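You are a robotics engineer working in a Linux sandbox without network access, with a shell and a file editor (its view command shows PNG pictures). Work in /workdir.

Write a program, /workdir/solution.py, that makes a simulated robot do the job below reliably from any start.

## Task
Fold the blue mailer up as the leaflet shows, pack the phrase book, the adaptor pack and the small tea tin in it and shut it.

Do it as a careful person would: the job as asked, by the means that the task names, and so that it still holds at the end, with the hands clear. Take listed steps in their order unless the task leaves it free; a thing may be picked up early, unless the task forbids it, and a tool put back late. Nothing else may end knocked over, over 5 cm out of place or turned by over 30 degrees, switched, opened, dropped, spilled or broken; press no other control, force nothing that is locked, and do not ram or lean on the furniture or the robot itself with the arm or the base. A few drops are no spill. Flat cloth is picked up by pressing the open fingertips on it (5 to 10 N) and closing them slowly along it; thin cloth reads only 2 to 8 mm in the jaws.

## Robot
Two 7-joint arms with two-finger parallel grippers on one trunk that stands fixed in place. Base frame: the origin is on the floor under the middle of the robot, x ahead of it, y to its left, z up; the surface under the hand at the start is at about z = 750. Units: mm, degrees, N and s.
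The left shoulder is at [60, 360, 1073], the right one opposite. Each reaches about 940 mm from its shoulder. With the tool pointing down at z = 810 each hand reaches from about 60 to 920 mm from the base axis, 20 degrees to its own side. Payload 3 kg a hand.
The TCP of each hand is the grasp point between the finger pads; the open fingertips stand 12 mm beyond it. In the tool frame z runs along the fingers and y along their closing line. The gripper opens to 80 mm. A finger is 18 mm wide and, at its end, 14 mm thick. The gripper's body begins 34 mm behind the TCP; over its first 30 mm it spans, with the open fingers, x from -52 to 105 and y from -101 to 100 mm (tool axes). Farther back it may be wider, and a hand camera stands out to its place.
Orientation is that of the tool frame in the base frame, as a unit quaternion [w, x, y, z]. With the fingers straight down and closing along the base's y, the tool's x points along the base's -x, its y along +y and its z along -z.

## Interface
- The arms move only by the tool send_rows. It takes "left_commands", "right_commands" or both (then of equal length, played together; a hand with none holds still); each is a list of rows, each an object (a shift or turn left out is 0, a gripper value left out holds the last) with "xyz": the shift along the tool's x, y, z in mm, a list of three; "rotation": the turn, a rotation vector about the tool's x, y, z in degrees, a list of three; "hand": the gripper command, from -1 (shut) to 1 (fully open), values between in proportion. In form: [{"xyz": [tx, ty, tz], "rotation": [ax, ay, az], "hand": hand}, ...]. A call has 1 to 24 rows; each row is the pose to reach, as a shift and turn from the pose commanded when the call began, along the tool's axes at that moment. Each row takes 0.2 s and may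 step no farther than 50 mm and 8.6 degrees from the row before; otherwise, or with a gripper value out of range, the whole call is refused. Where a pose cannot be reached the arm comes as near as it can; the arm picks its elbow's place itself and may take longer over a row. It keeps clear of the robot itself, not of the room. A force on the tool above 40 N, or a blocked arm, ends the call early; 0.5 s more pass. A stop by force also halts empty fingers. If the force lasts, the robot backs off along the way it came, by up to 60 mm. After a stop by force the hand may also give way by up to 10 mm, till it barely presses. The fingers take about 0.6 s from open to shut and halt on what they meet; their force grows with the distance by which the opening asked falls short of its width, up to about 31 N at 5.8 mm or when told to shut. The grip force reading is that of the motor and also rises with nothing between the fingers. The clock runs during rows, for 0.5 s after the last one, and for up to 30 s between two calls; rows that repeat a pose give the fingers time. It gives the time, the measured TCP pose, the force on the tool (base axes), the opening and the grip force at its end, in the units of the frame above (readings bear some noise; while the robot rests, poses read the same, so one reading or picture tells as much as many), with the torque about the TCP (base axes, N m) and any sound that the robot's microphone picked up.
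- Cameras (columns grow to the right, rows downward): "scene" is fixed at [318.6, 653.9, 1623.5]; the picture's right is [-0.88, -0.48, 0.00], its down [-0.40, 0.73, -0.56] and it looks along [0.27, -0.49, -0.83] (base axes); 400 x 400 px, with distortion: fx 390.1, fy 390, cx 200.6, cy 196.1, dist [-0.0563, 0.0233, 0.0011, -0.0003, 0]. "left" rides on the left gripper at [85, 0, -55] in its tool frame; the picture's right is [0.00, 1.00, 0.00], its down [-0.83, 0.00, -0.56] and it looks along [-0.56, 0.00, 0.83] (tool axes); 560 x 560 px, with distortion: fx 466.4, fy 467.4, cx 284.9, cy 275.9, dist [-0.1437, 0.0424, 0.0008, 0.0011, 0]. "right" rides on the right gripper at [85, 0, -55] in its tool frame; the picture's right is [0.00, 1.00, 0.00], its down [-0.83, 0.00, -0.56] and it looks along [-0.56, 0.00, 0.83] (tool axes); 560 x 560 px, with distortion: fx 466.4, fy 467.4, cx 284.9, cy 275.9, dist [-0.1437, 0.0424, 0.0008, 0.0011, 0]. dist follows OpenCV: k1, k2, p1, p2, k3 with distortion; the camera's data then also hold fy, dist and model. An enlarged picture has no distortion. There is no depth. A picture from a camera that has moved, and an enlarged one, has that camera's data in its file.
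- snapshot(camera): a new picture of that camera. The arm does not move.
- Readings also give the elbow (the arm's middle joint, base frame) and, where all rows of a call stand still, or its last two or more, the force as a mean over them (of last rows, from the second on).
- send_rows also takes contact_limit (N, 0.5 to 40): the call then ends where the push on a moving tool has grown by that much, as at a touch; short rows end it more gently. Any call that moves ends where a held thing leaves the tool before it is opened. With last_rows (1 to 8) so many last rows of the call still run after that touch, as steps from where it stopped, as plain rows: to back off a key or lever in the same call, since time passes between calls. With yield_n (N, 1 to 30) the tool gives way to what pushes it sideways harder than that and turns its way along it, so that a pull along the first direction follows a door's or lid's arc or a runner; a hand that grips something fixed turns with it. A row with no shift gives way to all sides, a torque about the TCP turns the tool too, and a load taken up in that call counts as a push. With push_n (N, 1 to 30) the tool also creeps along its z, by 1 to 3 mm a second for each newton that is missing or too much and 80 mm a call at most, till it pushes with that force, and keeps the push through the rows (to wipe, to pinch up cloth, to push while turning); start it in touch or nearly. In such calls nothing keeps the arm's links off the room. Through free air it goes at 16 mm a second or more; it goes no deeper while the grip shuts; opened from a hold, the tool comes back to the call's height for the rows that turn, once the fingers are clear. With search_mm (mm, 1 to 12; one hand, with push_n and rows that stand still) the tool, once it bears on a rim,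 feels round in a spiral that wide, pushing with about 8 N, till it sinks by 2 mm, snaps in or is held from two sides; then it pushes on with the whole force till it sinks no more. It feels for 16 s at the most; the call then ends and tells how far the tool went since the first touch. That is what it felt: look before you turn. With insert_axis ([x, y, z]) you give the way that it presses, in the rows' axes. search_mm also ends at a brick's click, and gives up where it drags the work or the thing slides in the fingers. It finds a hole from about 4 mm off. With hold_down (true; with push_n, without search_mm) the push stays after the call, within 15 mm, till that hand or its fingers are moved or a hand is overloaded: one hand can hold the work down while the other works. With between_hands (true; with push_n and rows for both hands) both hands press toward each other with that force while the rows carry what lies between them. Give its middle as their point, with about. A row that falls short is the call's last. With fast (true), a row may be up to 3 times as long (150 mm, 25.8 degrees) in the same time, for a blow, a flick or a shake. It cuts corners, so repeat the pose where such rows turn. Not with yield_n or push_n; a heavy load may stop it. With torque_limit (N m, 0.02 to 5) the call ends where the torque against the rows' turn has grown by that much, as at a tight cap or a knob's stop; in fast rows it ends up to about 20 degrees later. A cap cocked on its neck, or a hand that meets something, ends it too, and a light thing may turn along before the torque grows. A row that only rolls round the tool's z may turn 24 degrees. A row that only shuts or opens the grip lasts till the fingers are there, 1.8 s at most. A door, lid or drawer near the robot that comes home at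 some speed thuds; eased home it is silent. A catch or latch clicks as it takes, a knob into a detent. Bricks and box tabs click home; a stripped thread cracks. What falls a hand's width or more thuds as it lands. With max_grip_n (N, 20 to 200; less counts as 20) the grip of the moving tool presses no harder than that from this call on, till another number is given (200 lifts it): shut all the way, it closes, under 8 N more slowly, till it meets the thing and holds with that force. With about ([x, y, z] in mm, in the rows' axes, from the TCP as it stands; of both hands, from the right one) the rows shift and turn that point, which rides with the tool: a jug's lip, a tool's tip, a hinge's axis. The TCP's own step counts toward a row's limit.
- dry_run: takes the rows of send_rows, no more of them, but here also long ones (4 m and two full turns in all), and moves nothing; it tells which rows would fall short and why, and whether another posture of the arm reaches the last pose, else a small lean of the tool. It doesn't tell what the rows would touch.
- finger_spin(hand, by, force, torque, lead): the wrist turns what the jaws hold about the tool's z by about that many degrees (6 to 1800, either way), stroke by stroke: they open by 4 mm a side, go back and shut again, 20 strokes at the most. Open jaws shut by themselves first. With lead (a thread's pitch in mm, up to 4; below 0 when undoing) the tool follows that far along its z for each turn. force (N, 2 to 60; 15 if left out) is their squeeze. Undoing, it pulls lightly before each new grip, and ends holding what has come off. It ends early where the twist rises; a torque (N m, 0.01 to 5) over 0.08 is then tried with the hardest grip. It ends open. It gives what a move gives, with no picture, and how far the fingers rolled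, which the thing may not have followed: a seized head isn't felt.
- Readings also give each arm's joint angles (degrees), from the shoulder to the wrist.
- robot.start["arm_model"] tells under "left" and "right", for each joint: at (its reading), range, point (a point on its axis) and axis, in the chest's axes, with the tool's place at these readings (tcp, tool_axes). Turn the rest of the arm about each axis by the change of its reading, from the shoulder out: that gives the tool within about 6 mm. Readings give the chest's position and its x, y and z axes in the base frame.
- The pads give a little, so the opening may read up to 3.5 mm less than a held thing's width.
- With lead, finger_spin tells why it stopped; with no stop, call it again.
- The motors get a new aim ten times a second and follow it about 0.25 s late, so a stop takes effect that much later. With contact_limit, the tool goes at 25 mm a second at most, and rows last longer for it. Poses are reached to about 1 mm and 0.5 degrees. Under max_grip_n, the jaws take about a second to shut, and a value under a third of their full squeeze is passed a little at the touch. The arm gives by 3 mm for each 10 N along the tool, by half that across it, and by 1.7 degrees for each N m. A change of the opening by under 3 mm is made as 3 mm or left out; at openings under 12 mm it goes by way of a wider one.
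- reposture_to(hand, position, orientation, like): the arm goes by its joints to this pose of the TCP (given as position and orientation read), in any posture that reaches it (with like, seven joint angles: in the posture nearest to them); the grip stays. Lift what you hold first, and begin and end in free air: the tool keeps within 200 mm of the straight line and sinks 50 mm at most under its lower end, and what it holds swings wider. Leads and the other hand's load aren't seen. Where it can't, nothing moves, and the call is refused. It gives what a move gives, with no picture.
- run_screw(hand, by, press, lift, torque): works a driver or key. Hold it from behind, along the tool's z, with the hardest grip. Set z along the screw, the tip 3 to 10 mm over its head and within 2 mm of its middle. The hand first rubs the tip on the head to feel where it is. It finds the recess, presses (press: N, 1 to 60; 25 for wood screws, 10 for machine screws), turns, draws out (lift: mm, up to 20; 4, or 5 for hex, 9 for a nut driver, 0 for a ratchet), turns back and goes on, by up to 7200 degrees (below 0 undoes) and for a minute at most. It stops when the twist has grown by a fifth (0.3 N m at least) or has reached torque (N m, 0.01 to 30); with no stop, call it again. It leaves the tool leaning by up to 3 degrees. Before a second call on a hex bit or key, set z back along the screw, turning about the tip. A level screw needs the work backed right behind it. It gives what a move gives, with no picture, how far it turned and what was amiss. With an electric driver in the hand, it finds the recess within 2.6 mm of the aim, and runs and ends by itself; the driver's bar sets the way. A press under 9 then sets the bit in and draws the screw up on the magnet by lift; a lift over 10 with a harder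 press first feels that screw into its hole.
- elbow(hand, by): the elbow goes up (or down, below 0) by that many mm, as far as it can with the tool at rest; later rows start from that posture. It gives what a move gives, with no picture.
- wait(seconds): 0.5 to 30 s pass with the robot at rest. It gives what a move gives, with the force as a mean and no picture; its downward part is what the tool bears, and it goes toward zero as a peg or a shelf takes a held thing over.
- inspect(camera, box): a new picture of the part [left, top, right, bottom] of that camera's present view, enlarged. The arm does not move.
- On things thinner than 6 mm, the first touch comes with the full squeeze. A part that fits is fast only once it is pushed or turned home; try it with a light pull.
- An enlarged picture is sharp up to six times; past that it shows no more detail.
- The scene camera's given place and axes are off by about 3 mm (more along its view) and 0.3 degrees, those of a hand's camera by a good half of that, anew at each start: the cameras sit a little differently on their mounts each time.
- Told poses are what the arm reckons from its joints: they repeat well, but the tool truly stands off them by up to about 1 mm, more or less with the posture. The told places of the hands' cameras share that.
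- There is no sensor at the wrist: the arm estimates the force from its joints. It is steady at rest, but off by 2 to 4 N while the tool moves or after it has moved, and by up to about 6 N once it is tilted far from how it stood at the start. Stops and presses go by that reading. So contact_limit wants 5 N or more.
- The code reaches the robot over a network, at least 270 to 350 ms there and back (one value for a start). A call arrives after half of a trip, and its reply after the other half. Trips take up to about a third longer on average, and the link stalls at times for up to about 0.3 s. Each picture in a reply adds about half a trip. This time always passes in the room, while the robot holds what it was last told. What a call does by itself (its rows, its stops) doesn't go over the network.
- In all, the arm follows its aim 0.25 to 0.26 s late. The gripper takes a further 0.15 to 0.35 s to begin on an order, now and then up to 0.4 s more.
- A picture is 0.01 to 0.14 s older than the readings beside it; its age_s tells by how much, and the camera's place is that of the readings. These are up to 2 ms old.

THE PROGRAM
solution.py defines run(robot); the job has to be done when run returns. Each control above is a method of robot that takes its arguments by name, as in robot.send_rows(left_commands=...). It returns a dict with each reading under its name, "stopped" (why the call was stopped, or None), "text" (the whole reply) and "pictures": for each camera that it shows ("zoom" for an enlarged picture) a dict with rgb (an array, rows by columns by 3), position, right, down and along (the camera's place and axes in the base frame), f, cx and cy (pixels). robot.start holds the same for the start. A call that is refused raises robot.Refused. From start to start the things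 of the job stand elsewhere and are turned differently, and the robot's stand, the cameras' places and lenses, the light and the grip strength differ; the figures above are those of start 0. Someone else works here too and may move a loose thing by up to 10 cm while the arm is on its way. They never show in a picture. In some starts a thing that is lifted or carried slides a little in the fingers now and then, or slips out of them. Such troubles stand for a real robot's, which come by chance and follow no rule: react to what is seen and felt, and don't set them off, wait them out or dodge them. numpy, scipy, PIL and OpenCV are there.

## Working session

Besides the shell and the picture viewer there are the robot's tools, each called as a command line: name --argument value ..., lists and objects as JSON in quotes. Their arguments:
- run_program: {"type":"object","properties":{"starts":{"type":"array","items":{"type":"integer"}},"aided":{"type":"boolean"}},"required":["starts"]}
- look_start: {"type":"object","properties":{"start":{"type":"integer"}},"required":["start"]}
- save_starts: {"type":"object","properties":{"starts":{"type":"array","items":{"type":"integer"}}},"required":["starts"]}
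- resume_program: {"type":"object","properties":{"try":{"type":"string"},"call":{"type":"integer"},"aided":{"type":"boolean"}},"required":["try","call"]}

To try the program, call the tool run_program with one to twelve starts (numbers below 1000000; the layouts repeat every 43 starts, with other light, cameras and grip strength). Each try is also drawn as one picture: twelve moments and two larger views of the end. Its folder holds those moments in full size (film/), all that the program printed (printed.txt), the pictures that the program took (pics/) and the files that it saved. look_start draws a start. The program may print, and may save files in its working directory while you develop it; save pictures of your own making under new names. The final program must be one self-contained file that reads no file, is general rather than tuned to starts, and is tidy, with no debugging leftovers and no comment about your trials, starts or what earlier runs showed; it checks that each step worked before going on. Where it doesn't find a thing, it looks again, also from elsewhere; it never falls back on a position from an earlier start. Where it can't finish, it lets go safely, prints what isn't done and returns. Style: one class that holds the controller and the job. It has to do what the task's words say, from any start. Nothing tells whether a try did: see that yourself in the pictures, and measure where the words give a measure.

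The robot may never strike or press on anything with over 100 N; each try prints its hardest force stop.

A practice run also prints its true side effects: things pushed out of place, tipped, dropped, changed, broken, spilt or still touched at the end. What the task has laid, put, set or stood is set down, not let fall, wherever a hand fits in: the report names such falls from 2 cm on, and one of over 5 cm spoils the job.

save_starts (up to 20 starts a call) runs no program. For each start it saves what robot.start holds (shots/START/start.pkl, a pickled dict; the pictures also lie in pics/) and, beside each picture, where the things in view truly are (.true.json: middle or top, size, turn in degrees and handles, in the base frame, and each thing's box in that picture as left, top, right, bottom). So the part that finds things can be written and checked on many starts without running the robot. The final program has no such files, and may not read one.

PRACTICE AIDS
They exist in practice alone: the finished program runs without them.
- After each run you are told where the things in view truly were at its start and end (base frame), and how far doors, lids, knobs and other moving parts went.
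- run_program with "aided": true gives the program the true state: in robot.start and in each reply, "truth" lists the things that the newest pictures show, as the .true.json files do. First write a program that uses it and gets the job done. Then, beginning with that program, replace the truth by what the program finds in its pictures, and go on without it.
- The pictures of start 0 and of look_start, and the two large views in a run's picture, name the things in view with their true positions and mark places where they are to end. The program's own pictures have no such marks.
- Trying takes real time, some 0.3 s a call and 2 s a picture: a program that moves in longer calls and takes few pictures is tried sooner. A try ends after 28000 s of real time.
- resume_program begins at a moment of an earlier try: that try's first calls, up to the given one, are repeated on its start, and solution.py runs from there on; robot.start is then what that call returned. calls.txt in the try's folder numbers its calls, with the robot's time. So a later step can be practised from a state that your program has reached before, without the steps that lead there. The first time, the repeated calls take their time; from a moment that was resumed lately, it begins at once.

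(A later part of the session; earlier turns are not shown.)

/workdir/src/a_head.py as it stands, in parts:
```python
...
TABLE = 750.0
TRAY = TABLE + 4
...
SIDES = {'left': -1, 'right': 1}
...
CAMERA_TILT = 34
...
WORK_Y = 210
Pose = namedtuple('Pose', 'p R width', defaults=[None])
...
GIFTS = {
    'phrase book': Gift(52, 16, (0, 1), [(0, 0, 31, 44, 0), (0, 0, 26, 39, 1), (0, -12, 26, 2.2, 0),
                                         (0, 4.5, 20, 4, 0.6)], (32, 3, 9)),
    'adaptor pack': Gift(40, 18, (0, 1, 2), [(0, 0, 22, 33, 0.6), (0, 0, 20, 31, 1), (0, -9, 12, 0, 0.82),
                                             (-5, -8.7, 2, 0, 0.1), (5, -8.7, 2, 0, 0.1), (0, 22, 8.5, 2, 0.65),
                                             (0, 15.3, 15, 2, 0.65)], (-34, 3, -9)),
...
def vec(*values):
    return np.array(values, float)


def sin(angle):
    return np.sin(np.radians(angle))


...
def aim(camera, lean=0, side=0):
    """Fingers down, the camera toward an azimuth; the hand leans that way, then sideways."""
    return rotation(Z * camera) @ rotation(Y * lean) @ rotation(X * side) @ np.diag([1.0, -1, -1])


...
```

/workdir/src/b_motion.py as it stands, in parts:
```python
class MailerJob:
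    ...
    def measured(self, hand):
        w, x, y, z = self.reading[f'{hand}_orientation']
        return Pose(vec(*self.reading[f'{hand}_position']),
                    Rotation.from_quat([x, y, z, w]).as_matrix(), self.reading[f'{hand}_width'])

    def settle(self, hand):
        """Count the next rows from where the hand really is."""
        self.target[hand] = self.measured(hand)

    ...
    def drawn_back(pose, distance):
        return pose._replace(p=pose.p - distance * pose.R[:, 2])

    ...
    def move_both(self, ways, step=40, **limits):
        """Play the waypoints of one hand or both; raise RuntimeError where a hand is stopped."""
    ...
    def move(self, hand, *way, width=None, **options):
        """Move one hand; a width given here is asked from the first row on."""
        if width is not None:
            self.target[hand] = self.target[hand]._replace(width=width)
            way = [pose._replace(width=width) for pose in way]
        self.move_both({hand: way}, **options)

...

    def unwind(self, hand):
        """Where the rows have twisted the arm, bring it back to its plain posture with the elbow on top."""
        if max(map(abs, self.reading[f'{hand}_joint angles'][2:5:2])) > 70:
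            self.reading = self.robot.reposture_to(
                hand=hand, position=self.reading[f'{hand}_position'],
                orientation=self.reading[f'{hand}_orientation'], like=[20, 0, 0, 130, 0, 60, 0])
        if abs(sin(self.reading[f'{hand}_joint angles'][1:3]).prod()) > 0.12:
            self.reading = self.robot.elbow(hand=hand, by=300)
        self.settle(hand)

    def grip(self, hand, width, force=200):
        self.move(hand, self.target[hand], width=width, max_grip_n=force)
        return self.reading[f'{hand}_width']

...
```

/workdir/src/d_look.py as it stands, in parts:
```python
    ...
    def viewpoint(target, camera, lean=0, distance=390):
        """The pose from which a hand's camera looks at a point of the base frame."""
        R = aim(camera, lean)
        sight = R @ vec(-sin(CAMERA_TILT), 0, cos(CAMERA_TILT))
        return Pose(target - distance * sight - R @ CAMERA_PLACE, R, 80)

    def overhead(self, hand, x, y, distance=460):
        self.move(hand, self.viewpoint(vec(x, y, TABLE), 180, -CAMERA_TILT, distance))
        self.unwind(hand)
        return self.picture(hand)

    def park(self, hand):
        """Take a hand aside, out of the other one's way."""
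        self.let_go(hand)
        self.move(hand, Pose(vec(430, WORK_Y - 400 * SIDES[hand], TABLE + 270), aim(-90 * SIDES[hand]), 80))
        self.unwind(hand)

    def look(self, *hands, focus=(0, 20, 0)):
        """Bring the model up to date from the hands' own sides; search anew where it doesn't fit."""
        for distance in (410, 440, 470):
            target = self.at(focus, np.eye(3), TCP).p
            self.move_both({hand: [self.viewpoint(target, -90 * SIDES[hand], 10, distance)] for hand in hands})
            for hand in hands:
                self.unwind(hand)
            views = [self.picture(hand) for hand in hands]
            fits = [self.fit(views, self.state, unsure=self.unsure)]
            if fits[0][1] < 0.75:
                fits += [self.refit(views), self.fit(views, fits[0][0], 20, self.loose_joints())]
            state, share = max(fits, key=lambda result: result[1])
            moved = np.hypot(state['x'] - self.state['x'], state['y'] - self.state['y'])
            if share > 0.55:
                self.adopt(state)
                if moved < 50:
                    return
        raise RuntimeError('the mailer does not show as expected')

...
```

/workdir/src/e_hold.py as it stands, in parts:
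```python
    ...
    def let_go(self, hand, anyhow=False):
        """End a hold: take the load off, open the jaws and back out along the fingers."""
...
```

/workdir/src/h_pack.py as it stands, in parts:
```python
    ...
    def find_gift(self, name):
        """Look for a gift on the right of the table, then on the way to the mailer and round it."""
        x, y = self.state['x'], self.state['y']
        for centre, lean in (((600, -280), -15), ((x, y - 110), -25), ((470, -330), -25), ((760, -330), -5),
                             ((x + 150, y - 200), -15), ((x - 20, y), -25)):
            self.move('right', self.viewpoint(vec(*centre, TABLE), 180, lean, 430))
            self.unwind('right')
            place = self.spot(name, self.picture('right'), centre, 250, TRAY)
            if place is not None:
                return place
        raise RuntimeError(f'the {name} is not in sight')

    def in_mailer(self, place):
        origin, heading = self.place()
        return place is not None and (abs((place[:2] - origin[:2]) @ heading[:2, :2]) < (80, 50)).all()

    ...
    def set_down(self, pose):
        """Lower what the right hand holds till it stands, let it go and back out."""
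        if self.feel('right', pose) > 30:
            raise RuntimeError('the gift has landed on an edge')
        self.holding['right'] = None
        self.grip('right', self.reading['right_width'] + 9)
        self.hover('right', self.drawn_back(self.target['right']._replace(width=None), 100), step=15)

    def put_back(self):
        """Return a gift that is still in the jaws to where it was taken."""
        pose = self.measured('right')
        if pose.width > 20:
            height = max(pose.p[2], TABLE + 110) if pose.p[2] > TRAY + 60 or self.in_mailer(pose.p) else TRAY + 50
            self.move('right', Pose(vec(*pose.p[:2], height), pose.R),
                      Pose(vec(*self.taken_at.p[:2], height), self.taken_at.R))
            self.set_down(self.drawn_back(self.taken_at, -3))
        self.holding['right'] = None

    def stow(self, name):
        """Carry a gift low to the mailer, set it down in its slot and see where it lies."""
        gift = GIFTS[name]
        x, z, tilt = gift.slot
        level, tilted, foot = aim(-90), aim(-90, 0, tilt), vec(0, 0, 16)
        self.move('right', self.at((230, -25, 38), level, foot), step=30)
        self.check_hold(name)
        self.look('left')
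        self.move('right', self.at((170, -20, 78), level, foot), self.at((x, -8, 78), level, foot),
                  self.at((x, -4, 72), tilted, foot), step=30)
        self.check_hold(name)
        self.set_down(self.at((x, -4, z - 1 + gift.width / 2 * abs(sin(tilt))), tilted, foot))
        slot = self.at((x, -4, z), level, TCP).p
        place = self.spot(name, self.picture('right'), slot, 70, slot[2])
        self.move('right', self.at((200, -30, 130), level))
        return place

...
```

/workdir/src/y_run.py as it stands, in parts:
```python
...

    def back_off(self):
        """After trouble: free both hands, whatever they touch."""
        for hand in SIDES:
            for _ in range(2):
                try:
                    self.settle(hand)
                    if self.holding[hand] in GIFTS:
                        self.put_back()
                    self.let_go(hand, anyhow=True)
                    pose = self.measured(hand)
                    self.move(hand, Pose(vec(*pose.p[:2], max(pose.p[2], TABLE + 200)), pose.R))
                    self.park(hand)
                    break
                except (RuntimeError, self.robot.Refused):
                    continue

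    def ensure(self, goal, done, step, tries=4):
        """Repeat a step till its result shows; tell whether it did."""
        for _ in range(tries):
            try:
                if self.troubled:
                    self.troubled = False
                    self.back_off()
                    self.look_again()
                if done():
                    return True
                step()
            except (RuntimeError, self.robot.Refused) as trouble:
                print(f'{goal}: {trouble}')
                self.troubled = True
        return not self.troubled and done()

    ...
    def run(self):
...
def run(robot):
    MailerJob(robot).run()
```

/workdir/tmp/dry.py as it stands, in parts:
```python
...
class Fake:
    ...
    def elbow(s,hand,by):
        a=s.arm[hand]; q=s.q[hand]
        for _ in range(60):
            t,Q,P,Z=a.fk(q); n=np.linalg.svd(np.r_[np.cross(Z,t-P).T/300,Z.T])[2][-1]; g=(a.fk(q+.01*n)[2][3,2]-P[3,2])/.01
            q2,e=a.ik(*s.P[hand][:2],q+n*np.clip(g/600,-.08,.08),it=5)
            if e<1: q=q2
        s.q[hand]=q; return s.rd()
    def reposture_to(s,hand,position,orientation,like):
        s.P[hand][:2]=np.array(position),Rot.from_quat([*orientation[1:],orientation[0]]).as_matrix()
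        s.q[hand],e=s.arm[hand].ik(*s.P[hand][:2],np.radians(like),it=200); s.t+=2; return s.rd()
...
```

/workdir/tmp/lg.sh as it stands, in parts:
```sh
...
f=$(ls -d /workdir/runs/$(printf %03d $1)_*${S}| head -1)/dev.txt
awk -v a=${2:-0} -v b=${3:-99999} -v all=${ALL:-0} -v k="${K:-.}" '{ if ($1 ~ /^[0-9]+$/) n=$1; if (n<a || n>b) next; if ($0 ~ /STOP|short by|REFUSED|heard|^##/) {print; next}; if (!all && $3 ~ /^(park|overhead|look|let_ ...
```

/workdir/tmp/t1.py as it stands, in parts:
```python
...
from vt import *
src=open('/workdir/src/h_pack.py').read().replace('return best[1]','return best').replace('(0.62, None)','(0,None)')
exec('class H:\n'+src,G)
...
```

```bash
cd /workdir && export OMP_NUM_THREADS=1 && python - <<'E'
import re
s=open('src/b_motion.py').read()
i=s.index("    def unwind"); j=s.index("    def grip")
s=s[:i]+'''    def travel(self, hand, pose):
        """Go to a pose high over the table, and end in the arm's plain posture with the elbow on top."""
        try:
            self.move(hand, pose)
            twisted = max(map(abs, self.reading[f'{hand}_joint angles'][2:5:2])) > 70
        except RuntimeError:
            if self.reading['stopped'] or self.measured(hand).p[2] < TABLE + 150:
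                raise
            twisted = True
        if twisted:
            x, y, z, w = Rotation.from_matrix(pose.R).as_quat().tolist()
            self.reading = self.robot.reposture_to(hand=hand, position=pose.p.tolist(), orientation=[w, x, y, z],
                                                   like=[20, 0, 0, 130, 0, 60, 0])
            self.settle(hand)
            self.move(hand, pose)
        if abs(sin(self.reading[f'{hand}_joint angles'][1:3]).prod()) > 0.12:
            self.reading = self.robot.elbow(hand=hand, by=300)
        self.settle(hand)

'''+s[j:]
open('src/b_motion.py','w').write(s)
s=open('src/d_look.py').read()
s=s.replace('''        self.move(hand, self.viewpoint(vec(x, y, TABLE), 180, -CAMERA_TILT, distance))
        self.unwind(hand)
''','''        self.travel(hand, self.viewpoint(vec(x, y, TABLE), 180, -CAMERA_TILT, distance))
''')
s=s.replace('''        self.move(hand, Pose(vec(430, WORK_Y - 400 * SIDES[hand], TABLE + 270), aim(-90 * SIDES[hand]), 80))
        self.unwind(hand)
''','''        self.travel(hand, Pose(vec(430, WORK_Y - 400 * SIDES[hand], TABLE + 270), aim(-90 * SIDES[hand]), 80))
''')
s=s.replace('''            self.move_both({hand: [self.viewpoint(target, -90 * SIDES[hand], 10, distance)] for hand in hands})
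            for hand in hands:
                self.unwind(hand)
''','''            for hand in hands:
                self.travel(hand, self.viewpoint(target, -90 * SIDES[hand], 10, distance))
''')
open('src/d_look.py','w').write(s)
s=open('src/h_pack.py').read()
s=s.replace('''            self.move('right', self.viewpoint(vec(*centre, TABLE), 180, lean, 430))
            self.unwind('right')
''','''            self.travel('right', self.viewpoint(vec(*centre, TABLE), 180, lean, 430))
''')
open('src/h_pack.py','w').write(s)
s=open('src/y_run.py').read()
i=s.index("    def back_off"); j=s.index("    def ensure")
s=s[:i]+'''    def back_off(self):
        """After trouble: free both hands, whatever they touch, and take them aside."""
        def rise(hand):
            pose = self.measured(hand)
            self.move(hand, Pose(vec(*pose.p[:2], max(pose.p[2], TABLE + 220)), pose.R))

        for hand in SIDES:
            for step in (self.put_back, lambda hand: self.let_go(hand, anyhow=True), rise, self.park):
                with suppress(RuntimeError, self.robot.Refused):
                    self.settle(hand)
                    step(hand)

'''+s[j:]
open('src/y_run.py','w').write(s)
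s=open('src/h_pack.py').read()
i=s.index("    def put_back"); j=s.index("    def stow")
s=s[:i]+'''    def put_back(self, hand):
        """Return a gift that is still in the jaws to where it was taken."""
        pose = self.measured(hand)
        if self.holding[hand] in GIFTS and pose.width > 20:
            height = max(pose.p[2], TABLE + 110) if pose.p[2] > TRAY + 60 or self.in_mailer(pose.p) else TRAY + 50
            self.move(hand, Pose(vec(*pose.p[:2], height), pose.R),
                      Pose(vec(*self.taken_at.p[:2], height), self.taken_at.R))
            self.set_down(self.drawn_back(self.taken_at, -3))

'''+s[j:]
open('src/h_pack.py','w').write(s)
E
grep -n unwind src/*.py; sed -i 's/(park|overhead|look|let_go|back_off|pin|unwind|wait|calibrate)/(park|overhead|look|let_go|back_off|pin|travel|wait|calibrate)/' tmp/lg.sh; python tmp/dry.py X=465 arm=25 lim=2 | cut -c1-150 | tail -22; python tmp/mk.py from=91:291 "goal=fold the tuck"; cat > tmp/hk_a.py <<'E'
def HOOK(j):
    j.look('left', focus=(0, 50, 30)); j.run()
E
python tmp/mk.py from=91:291 "goal=fold the tuck" hook=tmp/hk_a.py; grep -n "glob" tmp/mk.py | head
```

```text
pull_back_wall:845 l.body/table:0@0 l.tip-/tf:-7@0
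fold_back:871 l.tip+/o.block:16@21
set_walls:887 l.block/l:-1@10
set_walls:889 ARM fing/fing:23@17
hold_back_wall:730<lock_side:988 r.block/rlw:-10@5
hold_back_wall:731<lock_side:988 r.block/rlw:-10@0
hold_back_wall:732<lock_side:988 r.block/rlw:-7@0 r.tip-/rbe:-6@3 r.up-/rbe:-8@5
let_go:633<clamp_against:903<fold_ear:910 r.block/rlw:-11@0
let_go:635<clamp_against:903<fold_ear:910 r.block/rlw:-11@0
let_go:636<clamp_against:903<fold_ear:910 r.block/rlw:-8@0
fold_ear:933 r.block/l:0@0 r.block/rlw:2@0
roll_wing:1043 ARM blade/boss:7@19 r.body/tf:-5@19
roll_wing:1045 ARM blade/boss:19@0
roll_wing:1043 l.body/tf:-4@19
roll_tuck:1072 ARM fore/blade:-13@23 lJ7:0@14 lREACH:-3@14
roll_tuck:1074 ARM fore/blade:-15@1
roll_tuck:1076 ARM fore/blade:13@0
roll_tuck:1077 lJ4:3@3
set_wings:1110 lJ7:0@17 lREACH:-15@17
set_wings:1112 lJ7:3@0
The mailer is folded, packed and shut.
time 780 calls 310
resume 091_start3 call 291 fold the tuck
resume 091_start3 call 291 fold the tuck
2:import sys,glob,pickle,numpy as np
5:src=''.join(open(f).read() for f in sorted(glob.glob('/workdir/src/[a-y]_*.py')))
9:        run,key=kw['from'].split(':'); d=glob.glob(f'/workdir/runs/{int(run):03d}_*')[0]; M=pickle.load(open(d+'/marks.pkl','rb'))
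```

```bash
cd /workdir && sed -i "s|d=glob.glob(f'/workdir/runs/{int(run):03d}_\*')\[0\]|d=glob.glob(f'/workdir/runs/{int(run.split(\"_\")[0]):03d}_*'+(\"start\"+run.split(\"_\")[1] if \"_\" in run else \"\"))[0]|" tmp/mk.py && python tmp/mk.py from=91_1:302 "goal=fold the tuck" hook=tmp/hk_a.py; ls -l --time-style=full-iso runs/091_start*/film.png | cut -c30-
```

```text
resume 091_start1 call 302 fold the tuck
933 1970-01-01 00:00:00.000000000 +0000 runs/091_start0/film.png
273 1970-01-01 00:00:00.000000000 +0000 runs/091_start1/film.png
319 1970-01-01 00:00:00.000000000 +0000 runs/091_start2/film.png
920 1970-01-01 00:00:00.000000000 +0000 runs/091_start3/film.png
```

resume_program --try "091_start1" --call 302 --aided true

```text
start 1: the program ran to its end; ended at 890 s after 107 calls; force stops 0; side effects: none; picture: runs/092_start1/film.png
truly, at the start (base frame, mm): blue mailer middle [365.0, 106.0, 751.0], turned -79.0 degrees; phrase book middle [593.0, -183.0, 762.0], turned -59.0 degrees; blue mailer inside top [369.0, 107.0, 753.0], turned -79.0 degrees; adaptor pack middle [508.0, -228.0, 763.0], turned -66.0 degrees; small tea tin middle [436.0, -266.0, 762.0], turned -62.0 degrees; blue mailer tuck flap middle [610.0, 155.0, 751.0], turned to -0.0 degrees (shut 90.0, open 0.0); blue mailer left lid wing middle [512.0, 241.0, 751.0], turned to 0.0 degrees (shut 90.0, open 0.0); blue mailer lid middle [532.0, 139.0, 751.0], turned to -0.0 degrees (shut 90.0, open 0.0); gift tray middle [524.0, -219.0, 754.0], turned -62.0 degrees; leaflet middle [835.0, 245.0, 883.0], turned -85.0 degrees; blue mailer back wall middle [449.0, 123.0, 751.0], turned to -0.0 degrees (shut 90.0, open 0.0); blue mailer left back ear middle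 [425.0, 235.0, 751.0], turned to 0.0 degrees (shut 90.0, open 0.0); blue mailer right lid wing middle [553.0, 38.0, 751.0], turned to 0.0 degrees (shut 90.0, open 0.0); blue mailer right back ear middle [471.0, 10.0, 751.0], turned to 0.0 degrees (shut 90.0, open 0.0); blue mailer left outer wall middle [341.0, 226.0, 751.0], turned to -0.0 degrees (shut 90.0, open 0.0); blue mailer left wall top middle [335.0, 258.0, 751.0], turned to 0.0 degrees (shut 90.0, open 0.0)
truly, at the end (base frame, mm): blue mailer middle [423.0, 204.0, 751.0], turned -80.0 degrees; gift tray middle [524.0, -219.0, 754.0], turned -62.0 degrees; blue mailer right wall top middle [438.0, 115.0, 810.0], turned to 89.5 degrees (shut 90.0, open 0.0); blue mailer left wall top middle [407.0, 293.0, 809.0], turned to 92.6 degrees (shut 90.0, open 0.0); blue mailer right outer wall middle [439.0, 112.0, 781.0], turned to 89.5 degrees (shut 90.0, open 0.0); blue mailer right inner wall middle [438.0, 119.0, 781.0], turned to 89.8 degrees (shut 90.0, open 0.0); blue mailer right lid wing middle [437.0, 125.0, 786.0], turned to 93.6 degrees (shut 90.0, open 0.0); blue mailer left outer wall middle [407.0, 296.0, 781.0], turned to 89.5 degrees (shut 90.0, open 0.0); blue mailer left inner wall middle [408.0, 289.0, 781.0], turned to 86.7 degrees (shut 90.0, open 0.0); blue mailer left lid wing middle [410.0, 284.0, 786.0], turned to 94.0 degrees (shut 90.0, open 0.0); blue mailer lid middle [423.0, 204.0, 807.0], turned to 91.5 degrees (shut 90.0, open 0.0)
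truly, parts that move: blue mailer tuck flap turns from 90 (shut) to 0 (open) degrees: -0 at the start, -35 to 122.1 on the way, 88.1 at the end; blue mailer left lid wing turns from 90 (shut) to 0 (open) degrees: 0 at the start, 0 to 157.7 on the way, 94 at the end; blue mailer lid turns from 90 (shut) to 0 (open) degrees: -0 at the start, -65.3 to 91.5 on the way, 91.5 at the end; blue mailer back wall turns from 90 (shut) to 0 (open) degrees: -0 at the start, -0 to 144.1 on the way, 91 at the end; blue mailer left back ear turns from 90 (shut) to 0 (open) degrees: 0 at the start, -17.9 to 139.6 on the way, 89.5 at the end; blue mailer right lid wing turns from 90 (shut) to 0 (open) degrees: 0 at the start, -9.6 to 157.2 on the way, 93.6 at the end; blue mailer right back ear turns from 90 (shut) to 0 (open) degrees: 0 at the start, -17.9 to 142.1 on the way, 89.5 at the end; blue mailer left outer wall turns from 90 (shut) to 0 (open) degrees: -0 at the start, -0.2 to 90.5 on the way, 89.5 at the end
The mailer is folded, packed and shut.
calls 409 time 889.9
```

```bash
cd /workdir; grep -h "reposture\|short by\|STOP\|REFUS\|^##" runs/092_*/dev.txt | cut -c1-200;  grep -h "FIT\|SPOT" runs/092_*/dev.txt | cut -c1-100
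```

```text
303 665s travel:288<look:557  L8 e34,-31,-12 F0,2,1 w57.4 g0 rF-1,1,6 | 1,-0,1,0,0 fw=90 bw=91 left hand out of reach, approached as far as the arm can: row 5 (row 5: joint 5, 6 at its end (1 is at th
304 672s travel:296<look:557 reposture_to rF-2,2,4 -152,10,142,135,-163,-33,66 > 56,-39,-61,143,-28,61,-75 | 1,-0,1,0,0 fw=90 bw=91
## pack the phrase book after call 307 9,-19,-17,144,5,56,-101 59,33,0,121,34,16,-71
325 712s feel:282<set_down:1234  R14 e-1,1,0 F-1,1,1 w51.8 g18 | -1,-0,0,0,0 fw=90 bw=91 l=-30 STOP stopped in row 14 (right hand): the force on the tool changed by as much as was asked; the commanded
## pack the adaptor pack after call 329 8,-22,-17,152,4,51,-100 74,12,-29,134,11,36,29
344 749s feel:282<set_down:1234  R14 e0,1,0 F-3,0,2 w38.9 g18 | -1,-0,0,0,0 fw=90 bw=91 l=-30 STOP stopped in row 14 (right hand): the force on the tool changed by as much as was asked; the commanded 
## pack the small tea tin after call 348 8,-22,-17,151,4,52,-100 83,14,-38,134,16,36,25
## set the wings after call 367 8,-22,-17,151,4,51,-100 88,15,-43,134,18,36,24
382 834s travel:296<look:557 reposture_to -145,32,137,148,-13,58,-86 > 54,-47,-59,147,-32,64,-70 | -1,-6,0,-1,0 l=17 tf=71 llw=94 rlw=94
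## shut the lid after call 387 2,-24,-11,149,7,56,-102 70,-2,-28,128,9,48,-53
   FIT 307 l share 0.95 0.6,-0.5,-0.3 l=-28/-24 tf=69/73 lwt=90/93 liw=90/87 (0.2s)
   FIT 312 l share 0.83 1.2,0.0,-0.2 lwt=90/93 liw=90/87 rlw=61/64 (0.2s)
   SPOT 314 phrase book [594.0, -182.0, 297.0] ([593.0, -183.0, 762.0], -59.0, 0)
   SPOT 316 phrase book [595.0, -183.0, 300.0] ([593.0, -183.0, 762.0], -59.0, 0)
   FIT 323 l share 0.81 0.9,0.2,-0.2 lwt=90/93 liw=90/87 rlw=60/64 (0.2s)
   SPOT 328 phrase book [433.0, 172.0, 280.0] ([431.0, 172.0, 761.0], -81.0, 0)
   FIT 331 l share 0.81 0.4,0.5,0.9 lwt=90/93 liw=90/87 rlw=60/64 (0.2s)
   SPOT 333 adaptor pack [509.0, -228.0, 297.0] ([508.0, -228.0, 763.0], -66.0, 0)
   SPOT 335 adaptor pack [510.0, -228.0, 296.0] ([508.0, -228.0, 763.0], -66.0, 0)
   FIT 342 l share 0.81 0.5,0.3,0.9 lwt=90/93 liw=90/87 rlw=60/64 (0.1s)
   SPOT 347 adaptor pack [424.0, 234.0, 276.0] ([423.0, 235.0, 762.0], -84.0, 0)
   FIT 350 l share 0.82 0.8,-0.4,-0.1 lwt=90/93 liw=90/87 rlw=60/64 (0.2s)
   SPOT 352 small tea tin [437.0, -266.0, 0.0] ([436.0, -266.0, 762.0], -62.0, 0)
   SPOT 354 small tea tin [439.0, -267.0, 0.0] ([436.0, -266.0, 762.0], -62.0, 0)
   FIT 361 l share 0.81 0.9,-0.3,-0.1 lwt=90/93 liw=90/87 rlw=60/64 (0.2s)
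   SPOT 366 small tea tin [433.0, 174.0, 0.0] ([430.0, 174.0, 777.0], -54.0, 0)
   FIT 371 lr share 0.83 -0.2,-0.2,-0.3 lwt=90/93 liw=90/87 (0.4s)
   FIT 387 lr share 0.86 -0.8,0.5,0.4 l=18/17 lwt=90/93 liw=90/87 llw=100/94 rlw=95/94 (0.5s)
   FIT 405 lr share 0.87 -1.1,0.3,-0.0 l=109/92 tf=54/88 lwt=90/93 liw=90/87 llw=100/94 (0.4s)
```

```bash
cd /workdir; python tmp/mk.py; cat > tmp/sum.sh <<'E'
#!/bin/bash
# sum.sh RUN : repeats, stops and low fits of each start
for d in /workdir/runs/$(printf %03d $1)_*; do echo "== ${d##*_}: $(grep '^##' $d/dev.txt | sed 's/ after.*//; s/## //' | uniq -c | awk '$1>1{$1=$1"x"; printf "%s; ", $0}') lowfits: $(grep -h FIT $d/dev.txt | awk '$5<0.68{printf "%s:%s ", $2,$5}' | cut -c1-150)"
grep "short by\|REFUS\|STOP" $d/dev.txt | grep -v "changed by as much" | sed 's/|.* \(left\|right\) hand out of reach, approached as far as the arm can//; s/|.*STOP stopped in//; s/(the readings.*//; s/(1 is at the shoulder)//' | cut -c1-${W:-190} | head -${N:-5}; done
E
chmod +x tmp/sum.sh
```

```text
(no output)
```

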